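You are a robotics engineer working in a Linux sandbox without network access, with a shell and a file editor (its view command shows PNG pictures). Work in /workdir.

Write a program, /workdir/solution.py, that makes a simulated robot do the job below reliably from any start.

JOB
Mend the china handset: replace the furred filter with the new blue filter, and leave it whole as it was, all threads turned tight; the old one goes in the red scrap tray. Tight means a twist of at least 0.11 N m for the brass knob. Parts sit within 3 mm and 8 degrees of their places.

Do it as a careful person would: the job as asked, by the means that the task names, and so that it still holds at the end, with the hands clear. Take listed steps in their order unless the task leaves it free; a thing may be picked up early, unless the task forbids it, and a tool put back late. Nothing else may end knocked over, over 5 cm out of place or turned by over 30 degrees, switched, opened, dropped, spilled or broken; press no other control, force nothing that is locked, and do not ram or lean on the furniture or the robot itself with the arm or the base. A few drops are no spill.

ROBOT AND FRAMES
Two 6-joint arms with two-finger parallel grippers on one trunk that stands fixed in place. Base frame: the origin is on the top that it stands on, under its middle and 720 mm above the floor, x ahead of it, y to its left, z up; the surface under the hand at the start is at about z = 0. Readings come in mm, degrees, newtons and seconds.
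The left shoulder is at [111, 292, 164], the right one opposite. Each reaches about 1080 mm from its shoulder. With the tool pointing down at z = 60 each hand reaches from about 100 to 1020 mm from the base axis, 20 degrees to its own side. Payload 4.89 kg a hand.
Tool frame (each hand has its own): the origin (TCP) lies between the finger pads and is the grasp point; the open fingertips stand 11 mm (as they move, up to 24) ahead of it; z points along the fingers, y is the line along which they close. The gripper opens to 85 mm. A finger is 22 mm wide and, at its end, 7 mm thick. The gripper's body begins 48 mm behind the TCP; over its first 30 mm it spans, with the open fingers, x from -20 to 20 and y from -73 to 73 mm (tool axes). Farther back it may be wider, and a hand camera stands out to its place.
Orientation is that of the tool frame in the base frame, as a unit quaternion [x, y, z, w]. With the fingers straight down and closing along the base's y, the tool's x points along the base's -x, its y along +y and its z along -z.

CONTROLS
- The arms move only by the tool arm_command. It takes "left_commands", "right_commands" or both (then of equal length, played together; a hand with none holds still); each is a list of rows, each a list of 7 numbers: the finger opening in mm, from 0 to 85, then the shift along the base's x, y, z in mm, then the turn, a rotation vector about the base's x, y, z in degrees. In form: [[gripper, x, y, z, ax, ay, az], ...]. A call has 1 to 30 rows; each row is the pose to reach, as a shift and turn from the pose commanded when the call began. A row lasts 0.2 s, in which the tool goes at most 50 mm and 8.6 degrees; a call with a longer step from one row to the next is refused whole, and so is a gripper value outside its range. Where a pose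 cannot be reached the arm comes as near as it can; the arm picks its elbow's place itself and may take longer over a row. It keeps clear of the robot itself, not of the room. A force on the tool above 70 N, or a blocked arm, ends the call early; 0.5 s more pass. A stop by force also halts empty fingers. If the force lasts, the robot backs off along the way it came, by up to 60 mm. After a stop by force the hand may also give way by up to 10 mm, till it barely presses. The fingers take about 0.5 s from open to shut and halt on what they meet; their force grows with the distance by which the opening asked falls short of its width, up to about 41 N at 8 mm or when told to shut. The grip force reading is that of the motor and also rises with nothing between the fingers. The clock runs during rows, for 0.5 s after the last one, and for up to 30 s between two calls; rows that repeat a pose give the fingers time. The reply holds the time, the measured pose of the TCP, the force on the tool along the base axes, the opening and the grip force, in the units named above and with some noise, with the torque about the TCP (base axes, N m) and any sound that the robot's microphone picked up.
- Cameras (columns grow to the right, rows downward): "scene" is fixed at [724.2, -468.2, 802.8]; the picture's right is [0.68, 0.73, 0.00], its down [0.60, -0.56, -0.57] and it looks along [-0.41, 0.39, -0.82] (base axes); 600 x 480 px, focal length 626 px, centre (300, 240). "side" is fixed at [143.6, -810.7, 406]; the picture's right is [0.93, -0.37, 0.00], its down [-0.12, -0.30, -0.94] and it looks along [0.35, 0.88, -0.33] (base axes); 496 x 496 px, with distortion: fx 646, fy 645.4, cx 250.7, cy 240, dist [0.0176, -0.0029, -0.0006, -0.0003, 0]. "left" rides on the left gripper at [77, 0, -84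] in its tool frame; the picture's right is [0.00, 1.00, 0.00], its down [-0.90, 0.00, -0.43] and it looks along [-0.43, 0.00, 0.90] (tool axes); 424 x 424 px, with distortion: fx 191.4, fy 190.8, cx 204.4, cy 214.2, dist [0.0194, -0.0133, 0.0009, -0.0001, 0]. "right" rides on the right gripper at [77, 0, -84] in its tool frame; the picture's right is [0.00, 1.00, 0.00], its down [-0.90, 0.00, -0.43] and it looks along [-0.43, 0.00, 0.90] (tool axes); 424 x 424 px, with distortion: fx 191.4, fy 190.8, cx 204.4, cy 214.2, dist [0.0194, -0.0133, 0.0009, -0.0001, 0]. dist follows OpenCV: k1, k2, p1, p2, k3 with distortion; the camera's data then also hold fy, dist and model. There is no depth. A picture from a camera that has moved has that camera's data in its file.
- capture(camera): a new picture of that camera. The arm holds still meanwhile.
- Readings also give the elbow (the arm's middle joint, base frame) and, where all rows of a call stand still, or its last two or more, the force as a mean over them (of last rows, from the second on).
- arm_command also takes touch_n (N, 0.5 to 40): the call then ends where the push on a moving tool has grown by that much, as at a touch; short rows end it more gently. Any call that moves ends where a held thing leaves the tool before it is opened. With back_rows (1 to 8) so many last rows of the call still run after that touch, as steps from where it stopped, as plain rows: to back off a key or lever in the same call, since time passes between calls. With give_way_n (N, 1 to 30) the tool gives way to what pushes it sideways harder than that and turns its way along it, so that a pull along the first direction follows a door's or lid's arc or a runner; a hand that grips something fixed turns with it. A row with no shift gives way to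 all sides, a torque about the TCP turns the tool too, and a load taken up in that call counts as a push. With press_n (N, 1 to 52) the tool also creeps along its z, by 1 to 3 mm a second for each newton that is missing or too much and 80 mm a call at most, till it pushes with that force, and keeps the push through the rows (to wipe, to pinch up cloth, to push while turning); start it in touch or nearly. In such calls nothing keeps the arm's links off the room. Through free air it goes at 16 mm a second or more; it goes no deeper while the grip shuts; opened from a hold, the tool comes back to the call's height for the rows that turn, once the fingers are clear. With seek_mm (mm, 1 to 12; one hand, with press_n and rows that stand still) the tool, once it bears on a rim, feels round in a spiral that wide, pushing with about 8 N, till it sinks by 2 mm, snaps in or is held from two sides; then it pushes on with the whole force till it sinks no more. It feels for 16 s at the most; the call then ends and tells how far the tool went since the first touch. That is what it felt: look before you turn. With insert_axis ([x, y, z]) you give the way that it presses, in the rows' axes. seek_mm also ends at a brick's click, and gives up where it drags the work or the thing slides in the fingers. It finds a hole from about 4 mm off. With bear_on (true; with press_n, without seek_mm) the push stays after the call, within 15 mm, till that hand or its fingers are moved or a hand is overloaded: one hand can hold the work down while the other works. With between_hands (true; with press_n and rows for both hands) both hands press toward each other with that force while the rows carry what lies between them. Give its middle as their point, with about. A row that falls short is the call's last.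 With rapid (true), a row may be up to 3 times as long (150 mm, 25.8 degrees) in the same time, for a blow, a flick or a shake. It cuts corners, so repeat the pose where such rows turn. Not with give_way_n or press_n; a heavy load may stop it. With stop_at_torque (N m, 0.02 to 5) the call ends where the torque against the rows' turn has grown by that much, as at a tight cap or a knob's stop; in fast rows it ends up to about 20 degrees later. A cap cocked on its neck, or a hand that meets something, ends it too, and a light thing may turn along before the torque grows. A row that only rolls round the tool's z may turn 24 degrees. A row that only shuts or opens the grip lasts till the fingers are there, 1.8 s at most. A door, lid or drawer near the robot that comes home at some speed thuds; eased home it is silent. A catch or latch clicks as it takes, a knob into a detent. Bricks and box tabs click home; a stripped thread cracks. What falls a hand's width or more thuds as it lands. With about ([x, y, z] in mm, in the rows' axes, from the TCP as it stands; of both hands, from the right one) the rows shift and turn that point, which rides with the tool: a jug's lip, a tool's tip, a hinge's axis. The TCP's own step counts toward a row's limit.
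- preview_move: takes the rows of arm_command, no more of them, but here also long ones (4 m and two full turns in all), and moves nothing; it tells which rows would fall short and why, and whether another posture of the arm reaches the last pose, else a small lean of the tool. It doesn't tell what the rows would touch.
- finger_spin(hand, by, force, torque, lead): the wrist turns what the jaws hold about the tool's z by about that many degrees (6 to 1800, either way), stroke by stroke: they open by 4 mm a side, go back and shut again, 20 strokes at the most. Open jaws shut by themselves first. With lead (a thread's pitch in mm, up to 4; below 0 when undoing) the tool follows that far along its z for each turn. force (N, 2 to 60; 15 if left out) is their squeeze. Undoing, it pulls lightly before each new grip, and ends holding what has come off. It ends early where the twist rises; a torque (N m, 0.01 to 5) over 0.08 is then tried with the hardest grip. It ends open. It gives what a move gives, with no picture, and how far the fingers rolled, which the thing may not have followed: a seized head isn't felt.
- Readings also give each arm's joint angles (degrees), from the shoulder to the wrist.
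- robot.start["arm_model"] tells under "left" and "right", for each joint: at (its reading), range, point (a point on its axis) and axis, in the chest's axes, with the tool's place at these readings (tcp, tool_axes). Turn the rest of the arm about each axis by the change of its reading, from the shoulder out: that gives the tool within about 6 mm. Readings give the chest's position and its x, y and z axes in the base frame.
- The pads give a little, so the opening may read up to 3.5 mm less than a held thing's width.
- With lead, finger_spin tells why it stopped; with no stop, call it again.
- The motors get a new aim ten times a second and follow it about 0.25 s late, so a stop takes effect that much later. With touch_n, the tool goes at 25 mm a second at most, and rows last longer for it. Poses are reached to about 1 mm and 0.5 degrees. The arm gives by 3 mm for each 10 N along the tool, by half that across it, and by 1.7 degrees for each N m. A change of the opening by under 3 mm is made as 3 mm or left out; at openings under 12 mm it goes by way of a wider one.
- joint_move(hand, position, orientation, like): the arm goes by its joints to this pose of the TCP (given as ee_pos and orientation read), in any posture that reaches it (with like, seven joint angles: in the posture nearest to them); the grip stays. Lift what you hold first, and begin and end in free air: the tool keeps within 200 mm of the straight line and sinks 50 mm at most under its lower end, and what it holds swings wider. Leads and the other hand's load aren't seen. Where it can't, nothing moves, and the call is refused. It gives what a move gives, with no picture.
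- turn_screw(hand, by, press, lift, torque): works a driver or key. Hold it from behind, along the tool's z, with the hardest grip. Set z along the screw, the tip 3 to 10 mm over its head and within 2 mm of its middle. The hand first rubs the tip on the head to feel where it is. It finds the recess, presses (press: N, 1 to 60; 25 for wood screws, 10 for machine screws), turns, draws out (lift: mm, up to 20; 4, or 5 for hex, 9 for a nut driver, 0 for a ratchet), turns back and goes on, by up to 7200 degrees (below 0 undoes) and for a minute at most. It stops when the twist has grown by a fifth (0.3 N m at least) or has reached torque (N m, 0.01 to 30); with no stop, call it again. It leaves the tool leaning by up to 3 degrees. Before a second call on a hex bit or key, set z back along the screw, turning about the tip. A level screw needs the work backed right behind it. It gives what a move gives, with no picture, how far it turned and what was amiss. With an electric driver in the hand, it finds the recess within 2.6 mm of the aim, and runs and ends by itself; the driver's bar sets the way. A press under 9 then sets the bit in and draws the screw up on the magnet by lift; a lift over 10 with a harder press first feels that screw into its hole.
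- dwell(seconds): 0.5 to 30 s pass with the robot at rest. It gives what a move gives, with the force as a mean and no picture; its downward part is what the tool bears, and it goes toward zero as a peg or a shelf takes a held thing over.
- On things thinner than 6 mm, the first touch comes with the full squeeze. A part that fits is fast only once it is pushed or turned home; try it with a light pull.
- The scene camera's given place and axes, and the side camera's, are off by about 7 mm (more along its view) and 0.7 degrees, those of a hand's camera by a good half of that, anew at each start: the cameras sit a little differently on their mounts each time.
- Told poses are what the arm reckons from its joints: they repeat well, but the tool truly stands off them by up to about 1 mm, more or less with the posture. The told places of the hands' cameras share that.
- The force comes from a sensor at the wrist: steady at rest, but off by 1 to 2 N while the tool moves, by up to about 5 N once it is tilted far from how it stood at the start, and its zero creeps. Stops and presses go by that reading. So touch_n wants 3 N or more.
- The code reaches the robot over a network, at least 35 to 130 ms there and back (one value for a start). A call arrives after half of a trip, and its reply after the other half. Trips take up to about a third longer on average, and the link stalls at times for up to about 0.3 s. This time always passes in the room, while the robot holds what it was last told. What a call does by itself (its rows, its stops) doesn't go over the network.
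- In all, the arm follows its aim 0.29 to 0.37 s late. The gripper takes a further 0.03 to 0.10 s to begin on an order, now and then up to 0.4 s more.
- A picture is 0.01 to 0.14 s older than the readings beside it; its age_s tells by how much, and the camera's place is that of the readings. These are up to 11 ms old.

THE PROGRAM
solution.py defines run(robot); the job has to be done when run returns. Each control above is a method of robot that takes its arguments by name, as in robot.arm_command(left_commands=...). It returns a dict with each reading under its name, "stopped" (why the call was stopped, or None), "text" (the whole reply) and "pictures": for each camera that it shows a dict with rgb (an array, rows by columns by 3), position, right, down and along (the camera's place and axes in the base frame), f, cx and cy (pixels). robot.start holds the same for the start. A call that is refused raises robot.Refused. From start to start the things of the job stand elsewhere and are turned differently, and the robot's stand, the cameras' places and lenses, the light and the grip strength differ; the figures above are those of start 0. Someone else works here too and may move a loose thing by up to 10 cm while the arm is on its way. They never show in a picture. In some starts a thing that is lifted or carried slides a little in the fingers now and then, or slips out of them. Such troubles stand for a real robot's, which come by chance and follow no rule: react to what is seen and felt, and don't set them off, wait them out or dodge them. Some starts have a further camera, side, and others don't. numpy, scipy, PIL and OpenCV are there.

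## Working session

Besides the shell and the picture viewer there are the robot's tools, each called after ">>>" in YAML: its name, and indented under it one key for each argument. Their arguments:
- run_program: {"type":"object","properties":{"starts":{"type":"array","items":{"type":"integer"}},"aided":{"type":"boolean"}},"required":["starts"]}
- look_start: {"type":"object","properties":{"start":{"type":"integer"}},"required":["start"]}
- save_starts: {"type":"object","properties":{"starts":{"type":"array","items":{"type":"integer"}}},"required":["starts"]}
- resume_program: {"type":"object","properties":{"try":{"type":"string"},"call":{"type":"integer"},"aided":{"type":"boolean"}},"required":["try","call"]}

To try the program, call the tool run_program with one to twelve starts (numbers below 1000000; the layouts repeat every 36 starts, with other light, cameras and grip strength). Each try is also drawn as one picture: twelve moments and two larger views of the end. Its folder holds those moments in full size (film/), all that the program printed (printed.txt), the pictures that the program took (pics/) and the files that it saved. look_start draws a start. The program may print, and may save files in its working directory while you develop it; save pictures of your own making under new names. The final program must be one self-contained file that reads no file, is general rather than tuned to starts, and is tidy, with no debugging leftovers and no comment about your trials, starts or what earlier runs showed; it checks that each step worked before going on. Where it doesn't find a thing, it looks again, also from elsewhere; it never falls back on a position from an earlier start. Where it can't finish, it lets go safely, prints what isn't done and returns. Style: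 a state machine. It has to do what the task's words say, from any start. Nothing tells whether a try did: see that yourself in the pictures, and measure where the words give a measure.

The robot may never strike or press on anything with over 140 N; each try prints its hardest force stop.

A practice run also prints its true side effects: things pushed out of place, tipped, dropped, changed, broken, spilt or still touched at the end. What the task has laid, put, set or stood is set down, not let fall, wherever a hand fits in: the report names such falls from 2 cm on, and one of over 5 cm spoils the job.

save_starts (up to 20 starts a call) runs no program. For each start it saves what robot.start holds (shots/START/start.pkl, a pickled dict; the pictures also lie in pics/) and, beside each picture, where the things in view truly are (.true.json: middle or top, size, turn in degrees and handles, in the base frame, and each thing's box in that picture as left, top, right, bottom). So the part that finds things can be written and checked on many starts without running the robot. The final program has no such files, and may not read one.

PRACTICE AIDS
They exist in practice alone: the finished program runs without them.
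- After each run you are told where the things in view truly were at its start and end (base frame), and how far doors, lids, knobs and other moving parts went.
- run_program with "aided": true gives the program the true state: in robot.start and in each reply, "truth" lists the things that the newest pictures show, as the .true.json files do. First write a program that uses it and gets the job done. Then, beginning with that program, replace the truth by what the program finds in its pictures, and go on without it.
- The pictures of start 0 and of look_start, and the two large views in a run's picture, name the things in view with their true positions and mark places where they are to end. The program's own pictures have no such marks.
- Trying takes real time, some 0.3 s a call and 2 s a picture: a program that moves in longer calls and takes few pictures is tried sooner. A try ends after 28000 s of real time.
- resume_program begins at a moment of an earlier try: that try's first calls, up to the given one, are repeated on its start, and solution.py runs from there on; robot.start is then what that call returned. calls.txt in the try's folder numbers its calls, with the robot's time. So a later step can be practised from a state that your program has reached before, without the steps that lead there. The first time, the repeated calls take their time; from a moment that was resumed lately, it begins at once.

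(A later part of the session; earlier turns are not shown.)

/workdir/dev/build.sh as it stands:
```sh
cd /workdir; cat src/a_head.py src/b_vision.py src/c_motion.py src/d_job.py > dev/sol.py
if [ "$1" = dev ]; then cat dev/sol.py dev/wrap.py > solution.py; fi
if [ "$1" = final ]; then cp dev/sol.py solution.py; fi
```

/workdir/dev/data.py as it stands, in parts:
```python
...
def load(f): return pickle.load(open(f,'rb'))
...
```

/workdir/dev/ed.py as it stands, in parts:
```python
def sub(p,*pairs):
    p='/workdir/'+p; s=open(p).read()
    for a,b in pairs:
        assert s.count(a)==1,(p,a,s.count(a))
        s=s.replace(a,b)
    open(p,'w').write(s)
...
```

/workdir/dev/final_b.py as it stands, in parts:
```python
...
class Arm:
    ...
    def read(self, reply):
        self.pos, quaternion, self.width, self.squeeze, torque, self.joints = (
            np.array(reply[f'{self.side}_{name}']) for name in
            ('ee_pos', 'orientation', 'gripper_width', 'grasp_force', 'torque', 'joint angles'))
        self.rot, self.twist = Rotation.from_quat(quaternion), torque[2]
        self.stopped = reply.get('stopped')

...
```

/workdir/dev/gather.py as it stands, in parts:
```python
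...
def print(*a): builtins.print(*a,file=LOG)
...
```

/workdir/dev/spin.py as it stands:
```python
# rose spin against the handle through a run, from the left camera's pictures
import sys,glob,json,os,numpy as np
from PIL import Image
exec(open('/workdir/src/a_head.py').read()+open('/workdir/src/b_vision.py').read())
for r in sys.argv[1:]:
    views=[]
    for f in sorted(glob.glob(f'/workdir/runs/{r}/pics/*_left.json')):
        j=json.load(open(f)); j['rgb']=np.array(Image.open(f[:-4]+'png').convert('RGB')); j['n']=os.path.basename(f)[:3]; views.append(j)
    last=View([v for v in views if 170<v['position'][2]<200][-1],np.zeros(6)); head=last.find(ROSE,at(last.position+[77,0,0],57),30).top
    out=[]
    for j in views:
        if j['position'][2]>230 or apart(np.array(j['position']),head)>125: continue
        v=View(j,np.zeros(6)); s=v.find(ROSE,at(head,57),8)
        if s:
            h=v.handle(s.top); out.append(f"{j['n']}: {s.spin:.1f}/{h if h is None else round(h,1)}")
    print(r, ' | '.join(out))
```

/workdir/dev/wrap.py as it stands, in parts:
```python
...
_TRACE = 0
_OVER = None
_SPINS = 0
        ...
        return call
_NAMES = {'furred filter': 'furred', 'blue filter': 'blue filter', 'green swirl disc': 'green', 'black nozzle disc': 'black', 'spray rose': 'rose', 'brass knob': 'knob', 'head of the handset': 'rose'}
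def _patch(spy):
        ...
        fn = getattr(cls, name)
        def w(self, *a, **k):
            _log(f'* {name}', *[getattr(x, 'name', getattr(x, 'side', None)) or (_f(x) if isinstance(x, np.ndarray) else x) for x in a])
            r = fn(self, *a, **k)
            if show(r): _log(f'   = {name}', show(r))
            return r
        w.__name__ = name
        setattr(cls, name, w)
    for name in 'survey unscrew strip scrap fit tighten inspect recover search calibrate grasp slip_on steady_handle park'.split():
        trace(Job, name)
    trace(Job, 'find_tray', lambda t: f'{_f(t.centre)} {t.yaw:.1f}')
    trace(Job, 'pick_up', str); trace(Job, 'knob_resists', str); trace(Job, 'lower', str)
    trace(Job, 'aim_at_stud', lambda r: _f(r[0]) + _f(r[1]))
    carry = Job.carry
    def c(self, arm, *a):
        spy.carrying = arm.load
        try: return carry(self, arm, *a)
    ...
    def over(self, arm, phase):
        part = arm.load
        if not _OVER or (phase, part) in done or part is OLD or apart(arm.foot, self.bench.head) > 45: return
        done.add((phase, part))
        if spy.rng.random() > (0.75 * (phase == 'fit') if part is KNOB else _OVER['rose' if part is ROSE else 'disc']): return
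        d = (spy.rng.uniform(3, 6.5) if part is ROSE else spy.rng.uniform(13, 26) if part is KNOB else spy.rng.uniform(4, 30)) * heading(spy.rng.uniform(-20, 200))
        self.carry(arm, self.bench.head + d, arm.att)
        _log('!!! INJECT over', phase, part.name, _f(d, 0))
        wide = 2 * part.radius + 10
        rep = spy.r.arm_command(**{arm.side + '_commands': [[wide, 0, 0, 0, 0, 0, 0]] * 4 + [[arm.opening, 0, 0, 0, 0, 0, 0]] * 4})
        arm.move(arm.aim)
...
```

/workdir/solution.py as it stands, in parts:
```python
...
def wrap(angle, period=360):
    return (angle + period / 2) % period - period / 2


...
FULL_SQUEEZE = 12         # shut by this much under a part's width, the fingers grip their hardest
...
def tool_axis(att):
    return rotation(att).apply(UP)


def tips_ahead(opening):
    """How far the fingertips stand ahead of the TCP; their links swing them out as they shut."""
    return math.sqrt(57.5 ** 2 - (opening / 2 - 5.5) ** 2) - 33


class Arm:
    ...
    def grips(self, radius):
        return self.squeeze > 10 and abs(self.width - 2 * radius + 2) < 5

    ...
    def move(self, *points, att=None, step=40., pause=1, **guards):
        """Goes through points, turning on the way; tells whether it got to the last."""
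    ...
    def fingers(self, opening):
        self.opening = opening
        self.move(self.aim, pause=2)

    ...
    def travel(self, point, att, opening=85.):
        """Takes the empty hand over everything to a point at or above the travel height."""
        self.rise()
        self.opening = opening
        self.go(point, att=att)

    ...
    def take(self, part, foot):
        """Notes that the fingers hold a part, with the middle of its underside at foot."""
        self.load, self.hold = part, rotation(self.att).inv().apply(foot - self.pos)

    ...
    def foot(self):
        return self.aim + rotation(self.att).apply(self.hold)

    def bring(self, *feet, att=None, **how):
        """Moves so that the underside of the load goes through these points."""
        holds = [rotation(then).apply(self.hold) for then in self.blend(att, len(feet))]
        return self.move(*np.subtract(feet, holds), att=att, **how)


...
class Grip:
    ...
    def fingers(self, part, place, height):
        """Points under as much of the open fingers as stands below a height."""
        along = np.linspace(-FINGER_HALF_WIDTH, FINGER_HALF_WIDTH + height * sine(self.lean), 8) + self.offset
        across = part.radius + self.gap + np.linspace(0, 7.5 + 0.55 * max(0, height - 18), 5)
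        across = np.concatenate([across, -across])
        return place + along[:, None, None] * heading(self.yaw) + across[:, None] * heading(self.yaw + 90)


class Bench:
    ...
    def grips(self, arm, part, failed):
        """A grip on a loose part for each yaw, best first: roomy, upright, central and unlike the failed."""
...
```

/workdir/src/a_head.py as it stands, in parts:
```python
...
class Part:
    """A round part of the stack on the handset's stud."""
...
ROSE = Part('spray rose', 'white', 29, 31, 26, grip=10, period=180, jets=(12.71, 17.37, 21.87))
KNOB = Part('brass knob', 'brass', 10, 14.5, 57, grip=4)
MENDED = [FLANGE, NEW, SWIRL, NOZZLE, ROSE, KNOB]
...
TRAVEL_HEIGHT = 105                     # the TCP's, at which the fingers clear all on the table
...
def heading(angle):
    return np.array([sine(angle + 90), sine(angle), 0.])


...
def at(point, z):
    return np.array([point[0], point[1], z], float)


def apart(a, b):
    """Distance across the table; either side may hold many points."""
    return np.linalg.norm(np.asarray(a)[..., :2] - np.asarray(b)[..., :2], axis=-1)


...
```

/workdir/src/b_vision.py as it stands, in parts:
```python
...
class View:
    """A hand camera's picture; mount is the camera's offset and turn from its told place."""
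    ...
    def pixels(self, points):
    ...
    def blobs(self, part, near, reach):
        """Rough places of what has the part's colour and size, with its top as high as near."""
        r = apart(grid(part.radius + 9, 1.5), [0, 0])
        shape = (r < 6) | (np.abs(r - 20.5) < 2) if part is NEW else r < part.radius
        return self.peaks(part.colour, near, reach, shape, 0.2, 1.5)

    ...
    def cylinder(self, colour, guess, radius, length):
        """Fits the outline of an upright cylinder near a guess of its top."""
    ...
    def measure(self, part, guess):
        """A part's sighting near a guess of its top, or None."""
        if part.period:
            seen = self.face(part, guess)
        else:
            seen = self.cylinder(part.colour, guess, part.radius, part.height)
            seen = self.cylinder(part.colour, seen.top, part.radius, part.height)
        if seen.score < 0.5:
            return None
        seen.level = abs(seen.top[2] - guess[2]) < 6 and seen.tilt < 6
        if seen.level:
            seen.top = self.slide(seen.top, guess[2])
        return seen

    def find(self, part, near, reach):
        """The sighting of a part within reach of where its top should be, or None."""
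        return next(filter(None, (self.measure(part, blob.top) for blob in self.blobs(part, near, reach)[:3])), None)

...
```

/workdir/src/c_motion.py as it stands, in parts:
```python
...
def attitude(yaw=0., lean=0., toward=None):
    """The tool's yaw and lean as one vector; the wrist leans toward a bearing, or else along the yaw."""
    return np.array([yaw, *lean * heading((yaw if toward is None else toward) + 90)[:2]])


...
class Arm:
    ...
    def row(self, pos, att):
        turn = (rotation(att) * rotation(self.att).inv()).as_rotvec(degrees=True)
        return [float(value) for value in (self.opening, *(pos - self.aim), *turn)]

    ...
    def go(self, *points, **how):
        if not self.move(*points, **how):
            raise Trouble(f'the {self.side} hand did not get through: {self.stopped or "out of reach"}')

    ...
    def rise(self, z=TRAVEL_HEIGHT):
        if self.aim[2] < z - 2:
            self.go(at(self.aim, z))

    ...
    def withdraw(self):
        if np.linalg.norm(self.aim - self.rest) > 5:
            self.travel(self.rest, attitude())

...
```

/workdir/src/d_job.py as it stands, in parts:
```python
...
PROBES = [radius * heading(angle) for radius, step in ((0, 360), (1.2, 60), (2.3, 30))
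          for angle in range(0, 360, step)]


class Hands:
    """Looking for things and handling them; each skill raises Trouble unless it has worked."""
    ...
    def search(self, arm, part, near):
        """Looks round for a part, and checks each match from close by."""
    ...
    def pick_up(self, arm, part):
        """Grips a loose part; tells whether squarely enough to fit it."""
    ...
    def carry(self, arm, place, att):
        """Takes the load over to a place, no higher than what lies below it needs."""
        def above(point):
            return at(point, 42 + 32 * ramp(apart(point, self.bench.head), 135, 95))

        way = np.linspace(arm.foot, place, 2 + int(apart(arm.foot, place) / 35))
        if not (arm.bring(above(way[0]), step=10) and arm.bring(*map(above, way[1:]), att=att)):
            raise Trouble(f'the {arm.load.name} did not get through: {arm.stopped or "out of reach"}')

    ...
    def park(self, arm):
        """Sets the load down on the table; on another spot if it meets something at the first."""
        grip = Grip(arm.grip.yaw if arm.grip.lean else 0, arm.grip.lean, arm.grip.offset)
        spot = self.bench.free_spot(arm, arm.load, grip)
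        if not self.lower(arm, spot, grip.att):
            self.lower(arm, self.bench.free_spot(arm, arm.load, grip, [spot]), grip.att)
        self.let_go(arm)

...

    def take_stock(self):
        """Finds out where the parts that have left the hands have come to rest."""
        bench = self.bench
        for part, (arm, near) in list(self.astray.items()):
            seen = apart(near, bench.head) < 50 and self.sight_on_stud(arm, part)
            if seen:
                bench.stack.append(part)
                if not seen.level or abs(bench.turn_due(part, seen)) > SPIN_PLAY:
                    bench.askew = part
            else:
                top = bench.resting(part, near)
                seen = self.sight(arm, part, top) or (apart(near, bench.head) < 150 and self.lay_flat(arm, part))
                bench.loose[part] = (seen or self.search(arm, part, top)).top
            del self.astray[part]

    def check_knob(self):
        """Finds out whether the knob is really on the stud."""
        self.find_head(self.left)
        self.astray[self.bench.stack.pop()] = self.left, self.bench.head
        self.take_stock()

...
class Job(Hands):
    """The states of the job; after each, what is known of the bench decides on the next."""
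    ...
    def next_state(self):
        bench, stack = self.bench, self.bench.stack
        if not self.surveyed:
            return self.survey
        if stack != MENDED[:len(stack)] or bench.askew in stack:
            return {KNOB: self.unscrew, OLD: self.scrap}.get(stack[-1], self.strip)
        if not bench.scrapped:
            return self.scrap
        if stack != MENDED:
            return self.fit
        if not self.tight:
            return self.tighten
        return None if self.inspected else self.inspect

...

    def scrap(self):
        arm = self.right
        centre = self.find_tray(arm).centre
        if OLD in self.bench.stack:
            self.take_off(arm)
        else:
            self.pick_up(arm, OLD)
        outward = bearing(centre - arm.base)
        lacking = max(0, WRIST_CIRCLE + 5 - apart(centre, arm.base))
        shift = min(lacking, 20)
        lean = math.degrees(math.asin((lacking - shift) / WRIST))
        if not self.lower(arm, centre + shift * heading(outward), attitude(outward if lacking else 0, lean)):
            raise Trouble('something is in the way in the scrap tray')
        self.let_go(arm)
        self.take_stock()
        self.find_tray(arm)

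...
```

```bash
cd /workdir && time python3 dev/inner.py $(ls runs | grep ^031_ | grep -v 377) && python3 dev/spin.py $(ls runs | grep ^031_ | grep -v -E "377|384|385") | awk -F'|' '{split($1,a," "); print a[1], a[2], a[3], "...", $(NF-2), $(NF-1), $NF}'
```

```text
378 blue off 2.2 tilt 1.3; green off 1.6 tilt 1.0; black off 1.5 tilt 0.4; brass off 0.2 tilt 0.0
379 blue off 0.7 tilt 1.8; green off 0.9 tilt 1.2; black off 0.5 tilt 0.6; brass off 0.7 tilt 0.0
380 blue off 1.2 tilt 0.7; green off 0.9 tilt 1.3; black off 0.9 tilt 0.4; brass off 0.6 tilt 0.0
381 blue off 1.0 tilt 1.2; green off 1.5 tilt 1.1; black off 1.2 tilt 0.2; brass off 0.3 tilt 0.0
382 blue off 1.7 tilt 0.7; green off 1.4 tilt 1.7; black off 1.2 tilt 0.4; brass off 0.4 tilt 0.0
383 blue off 3.4 tilt 1.6; green off 2.5 tilt 1.6; black off 2.2 tilt 0.1; brass off 0.8 tilt 0.0
384 blue off 2.2 tilt 0.4; green off 2.7 tilt 1.6; black off 2.1 tilt 0.1; brass off 0.7 tilt 0.0
385 blue off 1.3 tilt 1.8; green off 0.7 tilt 1.9; black off 0.1 tilt 0.5; brass off 0.8 tilt 0.0
386 blue off 0.3 tilt 1.3; green off 0.3 tilt 2.0; black off 0.1 tilt 0.4; brass off 0.2 tilt 0.0
387 blue off 1.4 tilt 1.1; green off 1.1 tilt 1.2; black off 0.8 tilt 0.6; brass off 0.3 tilt 0.0
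388 blue off 0.9 tilt 1.6; green off 0.4 tilt 0.8; black off 0.4 tilt 0.3; brass off 0.3 tilt 0.0
031_start378 010: 90.0/-88.0 ...  234: 90.0/-88.5   264: 89.3/-87.8   266: 89.3/-87.8
031_start379 011: 89.9/-89.5 ...  256: 91.4/-88.2   287: 91.3/-87.8   289: 91.3/-87.8
031_start380 011: 90.4/-89.5 ...  251: 92.1/-88.2   280: 94.5/-88.0   282: 94.5/-88.0
031_start381 011: 89.7/-90.0 ...  240: 89.9/-88.8   269: 88.2/-89.8   271: 88.2/-89.8
031_start382 011: 90.0/-91.2 ...  245: 90.9/-89.8   248: 90.9/-89.8   252: 91.1/-89.8
031_start383 012: 90.2/-87.0 ...  241: 91.6/-86.2   273: 90.9/-86.5   275: 90.9/-86.5
031_start386 010: 89.3/-90.2 ...  233: 89.6/-89.8   266: 89.4/-89.5   268: 89.4/-89.5
031_start387 012: 90.2/-89.2 ...  237: 90.2/-89.8   266: 88.7/-89.5   268: 88.7/-89.2
031_start388 010: 90.5/-88.8 ...  235: 92.8/-86.8   266: 92.6/-86.2   268: 92.7/-86.2
real	0m42.230s
user	0m53.841s
sys	0m0.626s
```

View /workdir/dev/o.png

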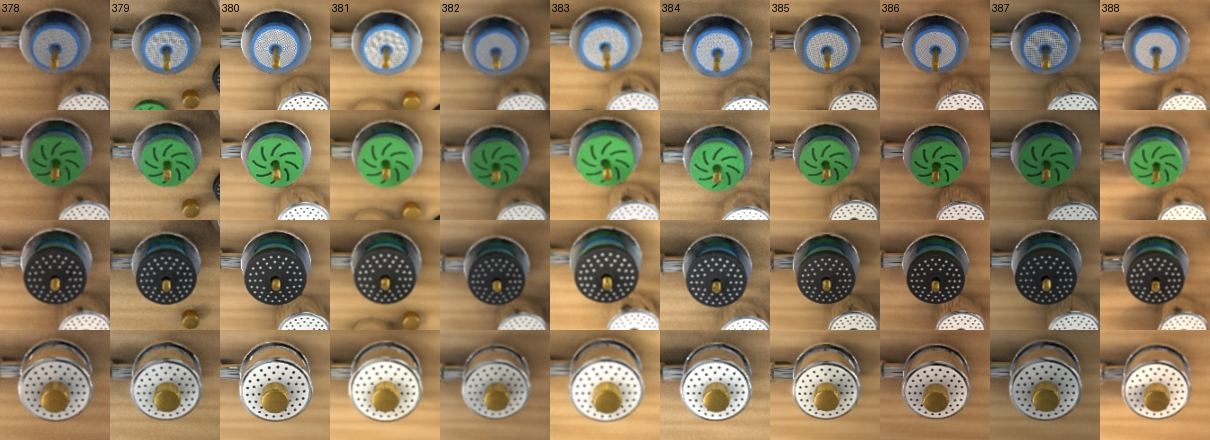

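```bash
cd /workdir && mkdir -p dev/keep_b && cp src/*.py dev/keep_b/ && cat > dev/up.py <<'EOF'
import sys,glob,json,os,numpy as np
from PIL import Image,ImageDraw
exec(open('/workdir/src/a_head.py').read()+open('/workdir/src/b_vision.py').read())
UPT=Part('up','grey',29,31,0,grip=10)
true=np.array([170,110,31.]); ims=[]
for f in sorted(glob.glob('/workdir/runs/031_start377/pics/*_left.json')):
    n=int(os.path.basename(f)[:3])
    if not 100<n<150: continue
    j=json.load(open(f)); j['rgb']=np.array(Image.open(f[:-4]+'png').convert('RGB'))
    v=View(j,np.zeros(6))
    bl=v.blobs(UPT,true,150)
    c=v.cylinder('grey',true,29,31); c=v.cylinder('grey',c.top,29,31)
    print(n,np.round(v.position),[(tuple(np.round(b.top[:2]).astype(int).tolist()),round(float(b.score),2)) for b in bl[:4]],np.round(c.top,1),round(c.score,2))
    im=Image.fromarray(np.vstack([j['rgb'],np.uint8(np.repeat(v.colours['grey'][...,None],3,2)*255)])).resize((300,600)); ImageDraw.Draw(im).text((2,2),str(n),fill=(255,0,0)); ims.append(np.array(im))
Image.fromarray(np.hstack(ims[-12::2][:6])).save('/workdir/dev/o.png')
EOF
python3 dev/up.py; grep -l "slipped" runs/*/printed.txt | wc -l; for f in $(grep -l "spray rose was not found" runs/*/printed.txt); do echo $f $(grep -c INJECT $(dirname $f)/log.txt 2>/dev/null); done
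```

```text
102 [119.  61. 189.] [((167, 104), 0.88), ((246, 226), 0.4), ((268, 134), 0.37), ((234, -4), 0.33)] [168.4 111.5  31. ] 0.0
104 [169.  -9. 199.] [((168, 100), 0.9), ((251, -10), 0.57), ((274, 124), 0.4), ((234, 172), 0.35)] [169.4 109.6  31. ] 0.0
107 [207.  58. 199.] [((168, 104), 0.64), ((244, -14), 0.56), ((290, 162), 0.51), ((278, 136), 0.4)] [177.6 108.8  31. ] 0.0
110 [208. -75. 199.] [((173, 98), 0.63), ((250, -6), 0.6), ((280, 113), 0.4), ((140, 212), 0.28)] [181.8 154.1  31. ] 0.0
113 [284.  58. 199.] [((173, 108), 0.89), ((244, -12), 0.56), ((239, 154), 0.41), ((281, 131), 0.36)] [167.5 110.3  31. ] 0.52
116 [323.  -9. 199.] [((240, -4), 0.59), ((298, 132), 0.55), ((176, 104), 0.49), ((238, 160), 0.42)] [155.2 116.4  31. ] 0.46
119 [179.  61. 284.] [((168, 104), 0.9), ((242, -6), 0.55), ((282, 137), 0.4), ((228, 156), 0.3)] [167.7 106.9  31. ] 0.84
121 [100. 109. 189.] [((166, 107), 0.88), ((268, 143), 0.4), ((242, 232), 0.4), ((214, 162), 0.29)] [172.7 112.8  31. ] 0.0
123 [209. 141. 189.] [((172, 107), 0.87), ((244, 2), 0.47), ((282, 146), 0.39), ((233, 161), 0.32)] [168.5 104.7  31. ] 0.67
125 [159. 162. 324.] [((170, 107), 0.91), ((286, 148), 0.39), ((227, 168), 0.33), ((256, 156), 0.23)] [169.8 104.9  31. ] 0.82
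127 [100. 109. 189.] [((167, 107), 0.88), ((268, 143), 0.4), ((242, 232), 0.4), ((214, 162), 0.31)] [173.  113.1  31. ] 0.0
129 [190. 252. 189.] [((172, 113), 0.56), ((230, 179), 0.38), ((276, 160), 0.3), ((258, 170), 0.22)] [165.7 113.4  31. ] 0.0
132 [159. -39. 324.] [((167, 101), 0.92), ((242, -12), 0.66), ((280, 126), 0.4), ((257, 230), 0.4)] [172.5 108.5  31. ] 0.0
134 [100. 109. 189.] [((166, 107), 0.88), ((240, 230), 0.4), ((266, 142), 0.4), ((212, 164), 0.3)] [172.8 112.8  31. ] 0.0
136 [206. 133. 189.] [((172, 107), 0.87), ((281, 144), 0.4), ((233, 161), 0.32), ((246, 208), 0.23)] [168.6 104.6  31. ] 0.67
138 [197. 261. 404.] [((172, 110), 0.9), ((290, 152), 0.39), ((232, 174), 0.37), ((245, 2), 0.33)] [170.2 104.2  31. ] 0.63
140 [100. 111. 189.] [((166, 107), 0.88), ((240, 232), 0.4), ((268, 143), 0.4), ((214, 162), 0.3)] [173. 113.  31.] 0.0
142 [173. -99. 189.] [((248, -6), 0.65), ((274, 102), 0.47)] [170. 110.  31.] 0.0
144 [  99. -138.  405.] [((166, 101), 0.92), ((244, -10), 0.52), ((278, 124), 0.39), ((252, 228), 0.39)] [170.4 109.6  31. ] 0.0
146 [ 99. 111. 189.] [((167, 107), 0.88), ((240, 232), 0.4), ((268, 143), 0.4), ((214, 162), 0.31)] [173.  112.9  31. ] 0.0
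149 [179. 239. 189.] [((172, 113), 0.83), ((228, 176), 0.36), ((286, 161), 0.29), ((256, 168), 0.23)] [171.5 108.2  31. ] 0.42
33
runs/019_start272/printed.txt 1
runs/021_start319/printed.txt 1
runs/021_start320/printed.txt 1
runs/026_start355/printed.txt 0
runs/027_start360/printed.txt 3
runs/027_start361/printed.txt 1
runs/027_start362/printed.txt 1
runs/027_start363/printed.txt 1
runs/027_start364/printed.txt 4
runs/027_start365/printed.txt 1
runs/028_start370/printed.txt 6
runs/028_start371/printed.txt 5
runs/031_start377/printed.txt
```

View /workdir/dev/o.png

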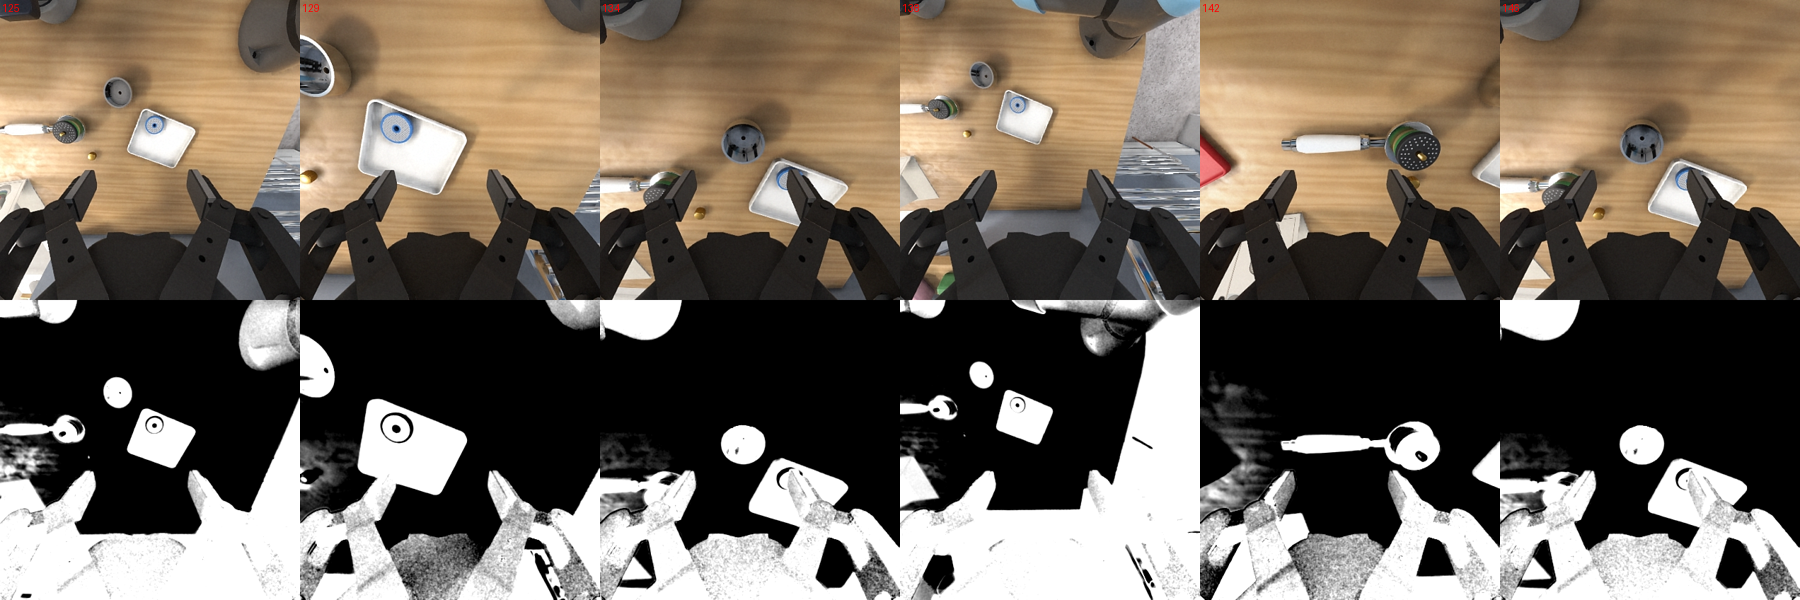

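```bash
cd /workdir && cat src/a_head.py src/b_vision.py src/c_motion.py src/d_job.py > solution.py && cat >> solution.py <<'EOF'

def run(robot):
    job = Job(robot)
    for arm in (job.left, job.right):
        arm.rise(340)
        arm.go(np.minimum(arm.aim, [arm.rest[0], np.inf, np.inf]))
        arm.withdraw()
    shown = set()
    print(job.left.base, job.right.base)
    for arm, sign, yaws in ((job.left, 1, (0, 90)), (job.right, -1, (0, -90))):
        for yaw in yaws:
            for toward in (70, 90, 110):
                line = ''
                for z in (200, 280, 360):
                    for x in (240, 280, 320, 360, 400):
                        tw = toward if sign > 0 else toward - 180
                        att = attitude(yaw + toward - 90, 90, tw)
                        H = np.array([x, 0., z])
                        rows = [arm.row(p, a) for p, a in zip(np.linspace(arm.aim, H + 80 * heading(tw), 12)[1:], np.linspace(arm.att, att, 12)[1:])]
                        rows.append(arm.row(H, att))
                        t = robot.preview_move(**{arm.side + '_commands': rows})['text']
                        ok = 'fall short' not in t
                        line += 'Y' if ok else '.'
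                        if not ok and len(shown) < 6 and (arm.side, x) not in shown:
                            shown.add((arm.side, x)); print('   ', x, z, t[:330].replace('\n', ' '))
                    line += ' '
                print(arm.side, yaw, toward, line)
EOF
```

```text
(no output)
```

>>> run_program:
  starts: [377]

```text
start 377: the program ran to its end; ended at 21 s after 185 calls; force stops 0; side effects: none; picture: runs/033_start377/film.png
truly, at the start (base frame, mm): china handset body middle [248.0, -80.0, 33.0], turned -90.0 degrees; blue filter middle [243.0, 188.0, 9.0], turned -53.0 degrees; spray rose middle [248.0, -8.0, 42.0], turned -90.0 degrees; brass knob middle [248.0, -8.0, 64.0], turned -90.0 degrees; scrap top [274.0, -370.0, 4.0], turned -64.0 degrees; cleaning sponge middle [600.0, 80.0, 277.0]; tile sponge middle [600.0, -40.0, 277.0]; bathroom cleaner spray middle [611.0, 200.0, 374.0], turned -180.0 degrees; bathroom cleaner trigger middle [643.0, 200.0, 437.0], turned to -0.0 degrees (shut 0.0, open 22.0); handset leaflet middle [526.0, -381.0, 133.0], turned -82.0 degrees; glass cleaner spray middle [611.0, 330.0, 374.0], turned -180.0 degrees; red scrap tray middle [274.0, -370.0, 8.0], turned -64.0 degrees
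truly, at the end (base frame, mm): china handset body middle [248.0, -80.0, 33.0], turned -90.0 degrees; blue filter middle [243.0, 188.0, 9.0], turned -53.0 degrees; spray rose middle [248.0, -8.0, 42.0], turned -90.0 degrees; brass knob middle [248.0, -8.0, 64.0], turned -90.0 degrees; scrap top [274.0, -370.0, 4.0], turned -64.0 degrees; glass cleaner spray middle [611.0, 330.0, 374.0], turned -180.0 degrees; handset leaflet middle [526.0, -381.0, 133.0], turned -82.0 degrees; red scrap tray middle [274.0, -370.0, 8.0], turned -64.0 degrees; bathroom cleaner spray middle [611.0, 200.0, 374.0], turned -180.0 degrees; white spares tray middle [282.0, 203.0, 8.0], turned -113.0 degrees; bathroom cleaner trigger middle [643.0, 200.0, 437.0], turned to -0.0 degrees (shut 0.0, open 22.0); guest towel middle [581.0, 733.0, 341.0], its own corners [[593.0, 596.0, 218.0], [606.0, 867.0, 226.0], [572.0, 865.0, 224.0], [564.0, 600.0, 228.0]], 12% lying open; tile sponge middle [600.0, -40.0, 277.0]; cleaning sponge middle [600.0, 80.0, 277.0]
truly, parts that move: bathroom cleaner trigger turns from 0 (shut) to 22 (open) degrees: -0 at the start, -0 to -0 on the way, -0 at the end
[ 60. 420.   0.] [  60. -420.    0.]
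left 0 70 YYYYY YYYYY YYYYY 
left 0 90 YYYYY YYYYY YYYYY 
    240 200 left hand would fall short: row 4, 5, 6, 7, 8, 9, 10, 11, 12 (row 4: the arm would meet the robot's body; short by 6.0 mm and 1.0 degrees; another posture of the arm reaches the last pose)
    280 200 left hand would fall short: row 5, 6, 7, 8, 9, 10, 11, 12 (row 5: the arm would meet the robot's body; short by 13.0 mm and 3.0 degrees; another posture of the arm reaches the last pose)
    320 200 left hand would fall short: row 10, 11, 12 (row 10: the arm would meet the robot's body; short by 28.0 mm and 7.0 degrees; another posture of the arm reaches the last pose)
    360 200 left hand would fall short: row 9, 10, 11, 12 (row 9: the arm would meet the robot's body; short by 4.0 mm and 1.0 degrees; another posture of the arm reaches the last pose)
    400 200 left hand would fall short: row 10, 11, 12 (row 10: the arm would meet the robot's body; short by 35.0 mm and 9.0 degrees; another posture of the arm reaches the last pose)
left 0 110 ..... ....Y ....Y 
left 90 70 YYYYY YYYYY YYYYY 
left 90 90 YYYYY YYYYY YYYYY 
left 90 110 ..... ....Y ...YY 
    240 200 right hand would fall short: row 7, 8, 9, 10, 11, 12 (row 7: the arm would meet the robot's body; short by 28.0 mm and 8.0 degrees; another posture of the arm reaches the last pose)
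right 0 70 ..... ....Y ...YY 
right 0 90 YYYYY YYYYY YYYYY 
right 0 110 YYYYY YYYYY YYYYY 
right -90 70 ..... ....Y ....Y 
right -90 90 YYYYY YYYYY YYYYY 
right -90 110 YYYYY YYYYY YYYYY
```

```bash
cd /workdir && cp dev/final_b.py solution.py
```

```text
(no output)
```

```bash
cd /workdir/dev && cat ed.py && cat > e_up.py <<'EOF'
from ed import *
sub('../src/a_head.py', """KNOB = Part('brass knob'""", """UPTURNED = Part('upturned spray rose', 'grey', 29, 31, 26, grip=10)
KNOB = Part('brass knob'""")
sub('../src/b_vision.py', """            seen = self.cylinder(part.colour, guess, part.radius, part.height)
            seen = self.cylinder(part.colour, seen.top, part.radius, part.height)
""", """            wall = 0 if part is UPTURNED else part.height     # a chrome wall only mirrors the table
            seen = self.cylinder(part.colour, guess, part.radius, wall)
            seen = self.cylinder(part.colour, seen.top, part.radius, wall)
""")
sub('../src/d_job.py', """          for angle in range(0, 360, step)]
""", """          for angle in range(0, 360, step)]
# Where the two hands can face each other, well above all on the table.
MEETING = np.array([280., 0., 200.])
""")
sub('../src/d_job.py', """        if not (arm.bring(above(way[0]), step=10) and arm.bring(*map(above, way[1:]), att=att)):
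""", """        if not (arm.bring(above(way[0]), att=att if arm.foot[2] > TRAVEL_HEIGHT else None, step=10)
                and arm.bring(*map(above, way[1:]), att=att)):
""")
sub('../src/d_job.py', """    def take_stock(self):
""", '''    def hand_over(self):
        """Offers the rose's face to the right hand; gives the hand that holds the rose afterwards."""
        left, right, facing = self.left, self.right, attitude(0, 90, -90)
        axis = tool_axis(facing)
        tcp = MEETING + axis * (ROSE.height - ROSE.grip - tips_ahead(2 * ROSE.radius))
        self.carry(left, MEETING, attitude())
        if not (left.bring(MEETING) and left.bring(MEETING, att=attitude(90, 90))):
            return left
        right.travel(tcp - 60 * axis, facing)
        if right.move(tcp, step=8, touch_n=6):
            right.fingers(2 * ROSE.radius - FULL_SQUEEZE)
        if right.grips(ROSE.radius):
            right.take(ROSE, MEETING + axis * ROSE.height)
            right.grip, left.load = Grip(), None
        holder, empty = (right, left) if right.load else (left, right)
        empty.fingers(85)
        empty.go(empty.aim - 60 * tool_axis(empty.att), step=15)
        empty.withdraw()
        return holder

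    def take_stock(self):
''')
sub('../src/d_job.py', """                bench.loose[part] = (seen or self.search(arm, part, top)).top
            del self.astray[part]
""", """                try:
                    bench.loose[part] = (seen or self.search(arm, part, top)).top
                except Trouble:
                    if part is not ROSE:
                        raise
                    bench.loose[UPTURNED] = self.search(arm, UPTURNED, top).top
            del self.astray[part]
""")
sub('../src/d_job.py', """            return self.survey
""", """            return self.survey
        if UPTURNED in bench.loose:
            return self.turn_over
""")
sub('../src/d_job.py', """    def scrap(self):
""", """    def turn_over(self):
        self.right.withdraw()
        square = self.pick_up(self.left, UPTURNED)
        self.left.load = ROSE
        self.park(self.hand_over() if square else self.left)
        self.take_stock()

    def scrap(self):
""")
sub('wrap.py', "'brass knob': 'knob',", "'brass knob': 'knob', 'upturned spray rose': 'rose',")
sub('wrap.py', "'survey unscrew strip", "'turn_over hand_over survey unscrew strip")
EOF
python3 e_up.py && cd .. && sh dev/build.sh dev && wc -l solution.py && cat > dev/up2.py <<'EOF'
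import sys,glob,pickle,os,re,numpy as np
from PIL import Image,ImageDraw
exec(open('/workdir/src/a_head.py').read()+open('/workdir/src/b_vision.py').read())
ims=[]
for r in sys.argv[1:]:
    fs=sorted(glob.glob(f'/workdir/runs/{r}/p*_left.pkl'),key=lambda f:int(re.findall(r'p(\d+)_',f)[-1]))[-14:]
    out=[];best=None
    for f in fs:
        d=pickle.load(open(f,'rb')); tr=d['truth'] or []; tr=tr['things'] if isinstance(tr,dict) else tr
        t=[t for t in tr if 'rose' in t['name'] and 'centre' in t]
        if not t: continue
        t=t[0]; top=at(t['centre'],31); v=View(d['pic'],np.zeros(6))
        dist=np.linalg.norm(v.position-top-[-77,0,158])
        if best is None or dist<best[0]: best=(dist,v,top)
        s=v.find(UPTURNED,top,25)
        out.append(f"{dist:.0f}:"+(f"{apart(s.top,top):.1f}/{s.score:.2f}" if s else '-'))
    if best:
        print(r,t['centre'],t.get('tilt'),' '.join(out))
        _,v,top=best; y,x=np.clip(v.pixels(top).astype(int),70,354)
        im=Image.fromarray(np.vstack([v.picture['rgb'][y-70:y+70,x-70:x+70],np.uint8(np.repeat(v.colours['grey'][y-70:y+70,x-70:x+70,None],3,2)*255)])); ImageDraw.Draw(im).text((2,2),r[-3:],fill=(255,0,0)); ims.append(np.array(im))
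Image.fromarray(np.hstack(ims)).save('/workdir/dev/o.png')
EOF
python3 dev/up2.py 019_start272 021_start319 021_start320 027_start360 027_start361 027_start362 027_start363 027_start364 027_start365 028_start370 028_start371
```

```text
def sub(p,*pairs):
    p='/workdir/'+p; s=open(p).read()
    for a,b in pairs:
        assert s.count(a)==1,(p,a,s.count(a))
        s=s.replace(a,b)
    open(p,'w').write(s)
def between(p,a,b,new):
    p='/workdir/'+p; s=open(p).read(); assert s.count(a)==1,(a,s.count(a)); i=s.index(a); j=s.index(b,i) if b else len(s)
    open(p,'w').write(s[:i]+new+s[j:])Traceback (most recent call last):
  File "/workdir/dev/e_up.py", line 2, in <module>
    sub('../src/a_head.py', """KNOB = Part('brass knob'""", """UPTURNED = Part('upturned spray rose', 'grey', 29, 31, 26, grip=10)
    ~~~^^^^^^^^^^^^^^^^^^^^^^^^^^^^^^^^^^^^^^^^^^^^^^^^^^^^^^^^^^^^^^^^^^^^^^^^^^^^^^^^^^^^^^^^^^^^^^^^^^^^^^^^^^^^^^^^^^^^^^^^^^^
    KNOB = Part('brass knob'""")
    ^^^^^^^^^^^^^^^^^^^^^^^^^^^^
  File "/workdir/dev/ed.py", line 2, in sub
    p='/workdir/'+p; s=open(p).read()
                       ~~~~^^^
FileNotFoundError: [Errno 2] No such file or directory: '/workdir/../src/a_head.py'
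python3.13: can't open file '/workdir/dev/dev/up2.py': [Errno 2] No such file or directory
```

View /workdir/dev/o.png

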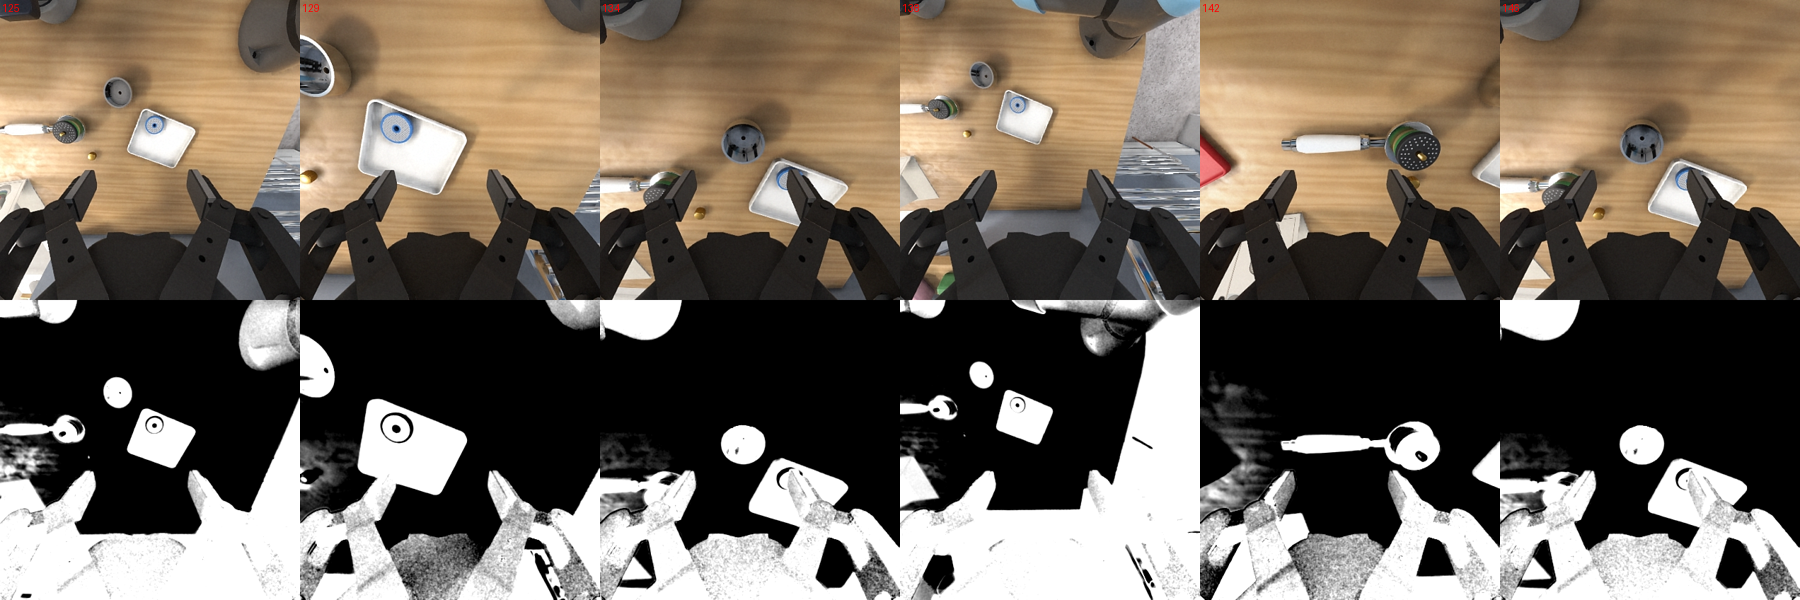

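```bash
cd /workdir/dev && sed -i "s#^from ed import \*#import ed\ndef sub(p,a,b): ed.sub(p[3:] if p.startswith('../') else 'dev/'+p,(a,b))#" e_up.py && python3 e_up.py; cd /workdir && sh dev/build.sh dev && wc -l solution.py && cat > dev/up2.py <<'EOF'
import sys,glob,pickle,os,re,numpy as np
from PIL import Image,ImageDraw
exec(open('/workdir/src/a_head.py').read()+open('/workdir/src/b_vision.py').read())
ims=[]
for r in sys.argv[1:]:
    fs=sorted(glob.glob(f'/workdir/runs/{r}/p*_left.pkl'),key=lambda f:int(re.findall(r'p(\d+)_',f)[-1]))[-14:]
    out=[];best=None
    for f in fs:
        d=pickle.load(open(f,'rb')); tr=d['truth'] or []; tr=tr['things'] if isinstance(tr,dict) else tr
        t=[t for t in tr if 'rose' in t['name'] and 'centre' in t]
        if not t: continue
        t=t[0]; top=at(t['centre'],31); v=View(d['pic'],np.zeros(6))
        dist=np.linalg.norm(v.position-top-[-77,0,158])
        if best is None or dist<best[0]: best=(dist,v,top,t)
        s=v.find(UPTURNED,top,25)
        out.append(f"{dist:.0f}:"+(f"{apart(s.top,top):.1f}/{s.score:.2f}" if s else '-'))
    if best:
        _,v,top,t=best; print(r,t['centre'],t.get('tilt'),' '.join(out))
        y,x=np.clip(v.pixels(top).astype(int),70,354)
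        im=Image.fromarray(np.vstack([v.picture['rgb'][y-70:y+70,x-70:x+70],np.uint8(np.repeat(v.colours['grey'][y-70:y+70,x-70:x+70,None],3,2)*255)])); ImageDraw.Draw(im).text((2,2),r[-3:],fill=(255,0,0)); ims.append(np.array(im))
Image.fromarray(np.hstack(ims)).save('/workdir/dev/o.png')
EOF
python3 dev/up2.py 019_start272 021_start319 021_start320 027_start360 027_start361 027_start362 027_start363 027_start364 027_start365 028_start370 028_start371
```

```text
1360 solution.py
019_start272 [359.0, 43.0, 16.0] 180 3:2.8/0.82 112:0.7/0.74 156:1.9/0.85 2:3.3/0.82 194:- 183:4.3/0.88 3:3.0/0.82 138:- 284:2.2/0.78 3:3.1/0.83 199:- 313:4.4/0.82 2:3.2/0.83 100:1.7/0.69
021_start319 [378.0, 73.0, 42.0] 0 173:14.3/0.73 206:- 12:- 85:- 102:11.5/0.72 157:15.6/0.70 121:- 192:14.5/0.73 291:20.4/0.70 87:1.9/0.67 360:- 330:19.2/0.74 98:4.2/0.54 94:5.6/0.65
021_start320 [198.0, 62.0, 42.0] 0 130:19.7/0.54 5:19.5/0.77 172:14.3/0.72 11:19.5/0.76 220:- 174:11.3/0.70 11:19.5/0.76 207:- 303:17.4/0.72 14:19.9/0.76 228:- 295:13.4/0.74 17:19.4/0.75 205:-
027_start360 [300.0, 242.0, 16.0] 180 1:3.7/0.86 61:3.7/0.91 142:4.0/0.83 65:3.8/0.91 153:4.7/0.74 238:5.2/0.65 1:3.6/0.86 50:3.7/0.90 241:3.8/0.81 0:3.7/0.86 160:5.7/0.57 362:4.7/0.67 3:3.6/0.86 134:3.9/0.86
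027_start361 [324.0, 177.0, 16.0] 180 21:2.9/0.63 2:0.6/0.59 138:2.5/0.59 65:4.1/0.86 53:3.0/0.76 262:4.3/0.69 51:3.5/0.78 68:3.6/0.75 232:2.7/0.68 1:0.7/0.59 148:0.4/0.52 391:4.8/0.67 129:4.4/0.79 51:3.2/0.77
027_start362 [341.0, 103.0, 23.0] 163 119:- 2:- 141:4.5/0.50 140:- 125:- 233:2.7/0.62 6:- 126:- 262:- 3:- 129:- 371:3.5/0.54 6:- 129:-
027_start363 [291.0, 93.0, 16.0] 180 2:6.6/0.77 62:5.2/0.91 137:4.3/0.78 4:6.9/0.75 139:13.0/0.56 225:10.3/0.74 135:9.6/0.73 57:4.8/0.91 251:5.6/0.80 2:6.8/0.76 140:12.8/0.57 356:12.3/0.68 132:9.8/0.76 53:4.7/0.90
027_start365 [313.0, 126.0, 16.0] 180 68:5.0/0.92 64:4.6/0.80 142:5.5/0.86 1:5.0/0.85 71:4.4/0.78 218:6.6/0.59 1:5.0/0.85 62:4.8/0.91 253:6.6/0.81 2:5.2/0.85 78:4.5/0.75 344:6.2/0.60 135:3.7/0.67 140:4.9/0.91
028_start370 [173.0, -5.0, 29.0] 90 8:6.7/0.59 162:- 157:- 5:6.8/0.55 140:- 211:- 10:6.4/0.59 122:- 263:- 5:7.0/0.54 218:- 268:- 8:6.5/0.59 198:-
028_start371 [142.0, -54.0, 16.0] 180 36:3.3/0.91 130:2.5/0.95 243:3.8/0.91 35:3.2/0.91 285:- 202:2.7/0.91 35:3.2/0.91 270:- 337:5.7/0.87 36:3.2/0.91 378:- 255:3.6/0.87 36:3.3/0.91 376:-
```

View /workdir/dev/o.png

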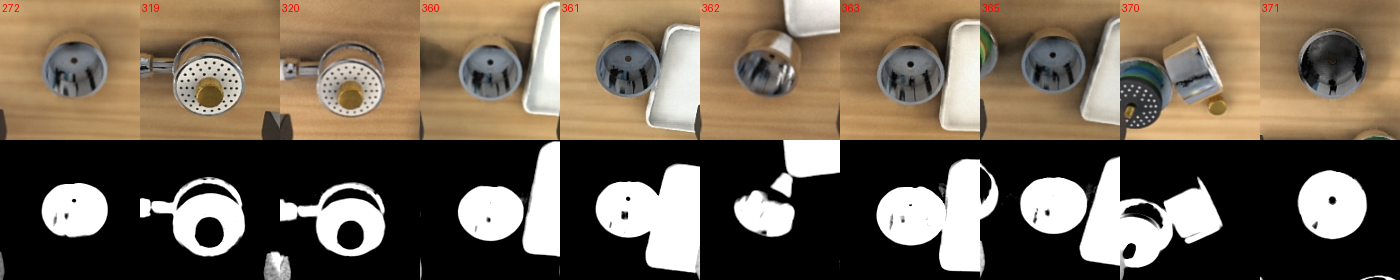

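>>> run_program:
  starts: [377]
  aided: true

```text
start 377: the program ran to its end; ended at 767 s after 254 calls; force stops 0; side effects: none; picture: runs/034_start377/film.png
truly, at the start (base frame, mm): china handset body middle [248.0, -80.0, 33.0], turned -90.0 degrees; blue filter middle [243.0, 188.0, 9.0], turned -53.0 degrees; spray rose middle [248.0, -8.0, 42.0], turned -90.0 degrees; brass knob middle [248.0, -8.0, 64.0], turned -90.0 degrees; scrap top [274.0, -370.0, 4.0], turned -64.0 degrees; cleaning sponge middle [600.0, 80.0, 277.0]; tile sponge middle [600.0, -40.0, 277.0]; bathroom cleaner spray middle [611.0, 200.0, 374.0], turned -180.0 degrees; bathroom cleaner trigger middle [643.0, 200.0, 437.0], turned to -0.0 degrees (shut 0.0, open 22.0); handset leaflet middle [526.0, -381.0, 133.0], turned -82.0 degrees; glass cleaner spray middle [611.0, 330.0, 374.0], turned -180.0 degrees; red scrap tray middle [274.0, -370.0, 8.0], turned -64.0 degrees
truly, at the end (base frame, mm): china handset body middle [249.0, -79.0, 33.0], turned -90.0 degrees; blue filter middle [248.0, -8.0, 31.0], turned -38.0 degrees; spray rose middle [249.0, -8.0, 42.0], turned -90.0 degrees; brass knob middle [248.0, -8.0, 64.0], turned -108.0 degrees; furred filter middle [293.0, -365.0, 9.0], turned -76.0 degrees; scrap top [274.0, -370.0, 4.0], turned -64.0 degrees; glass cleaner spray middle [611.0, 330.0, 374.0], turned -180.0 degrees; handset leaflet middle [526.0, -381.0, 133.0], turned -82.0 degrees; red scrap tray middle [274.0, -370.0, 8.0], turned -64.0 degrees; bathroom cleaner spray middle [611.0, 200.0, 374.0], turned -180.0 degrees; white spares tray middle [282.0, 202.0, 8.0], turned -113.0 degrees; bathroom cleaner trigger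 middle [643.0, 200.0, 437.0], turned to -0.0 degrees (shut 0.0, open 22.0); guest towel middle [581.0, 733.0, 341.0], its own corners [[593.0, 596.0, 218.0], [606.0, 867.0, 226.0], [572.0, 865.0, 224.0], [564.0, 600.0, 228.0]], 12% lying open; tile sponge middle [600.0, -40.0, 277.0]; cleaning sponge middle [600.0, 80.0, 277.0]
truly, parts that move: bathroom cleaner trigger turns from 0 (shut) to 22 (open) degrees: -0 at the start, -0 to -0 on the way, -0 at the end
fit: the spray rose has slipped out of the fingers
The handset is mended, and the furred filter lies in the scrap tray.
calls 254 time 766.5
```

```bash
cd /workdir && grep -c "turn_over" runs/034_start377/log.txt; python3 - <<'EOF'
p='/workdir/dev/wrap.py'; s=open(p).read()
s=s.replace("(0.75 * (phase == 'fit') if part is KNOB","(_OVER.get('knob', 0) * (phase == 'fit') if part is KNOB")
s=s.replace("_OVER = None","_OVER = dict(rose=1, disc=0)")
s=s.replace("        done.add((phase, part))\n","        done.add((phase, part)); done.add(('fit', part))\n")
open(p,'w').write(s)
EOF
sh dev/build.sh dev && grep -n "^_OVER" solution.py
```

```text
0
1200:_OVER = dict(rose=1, disc=0)
```

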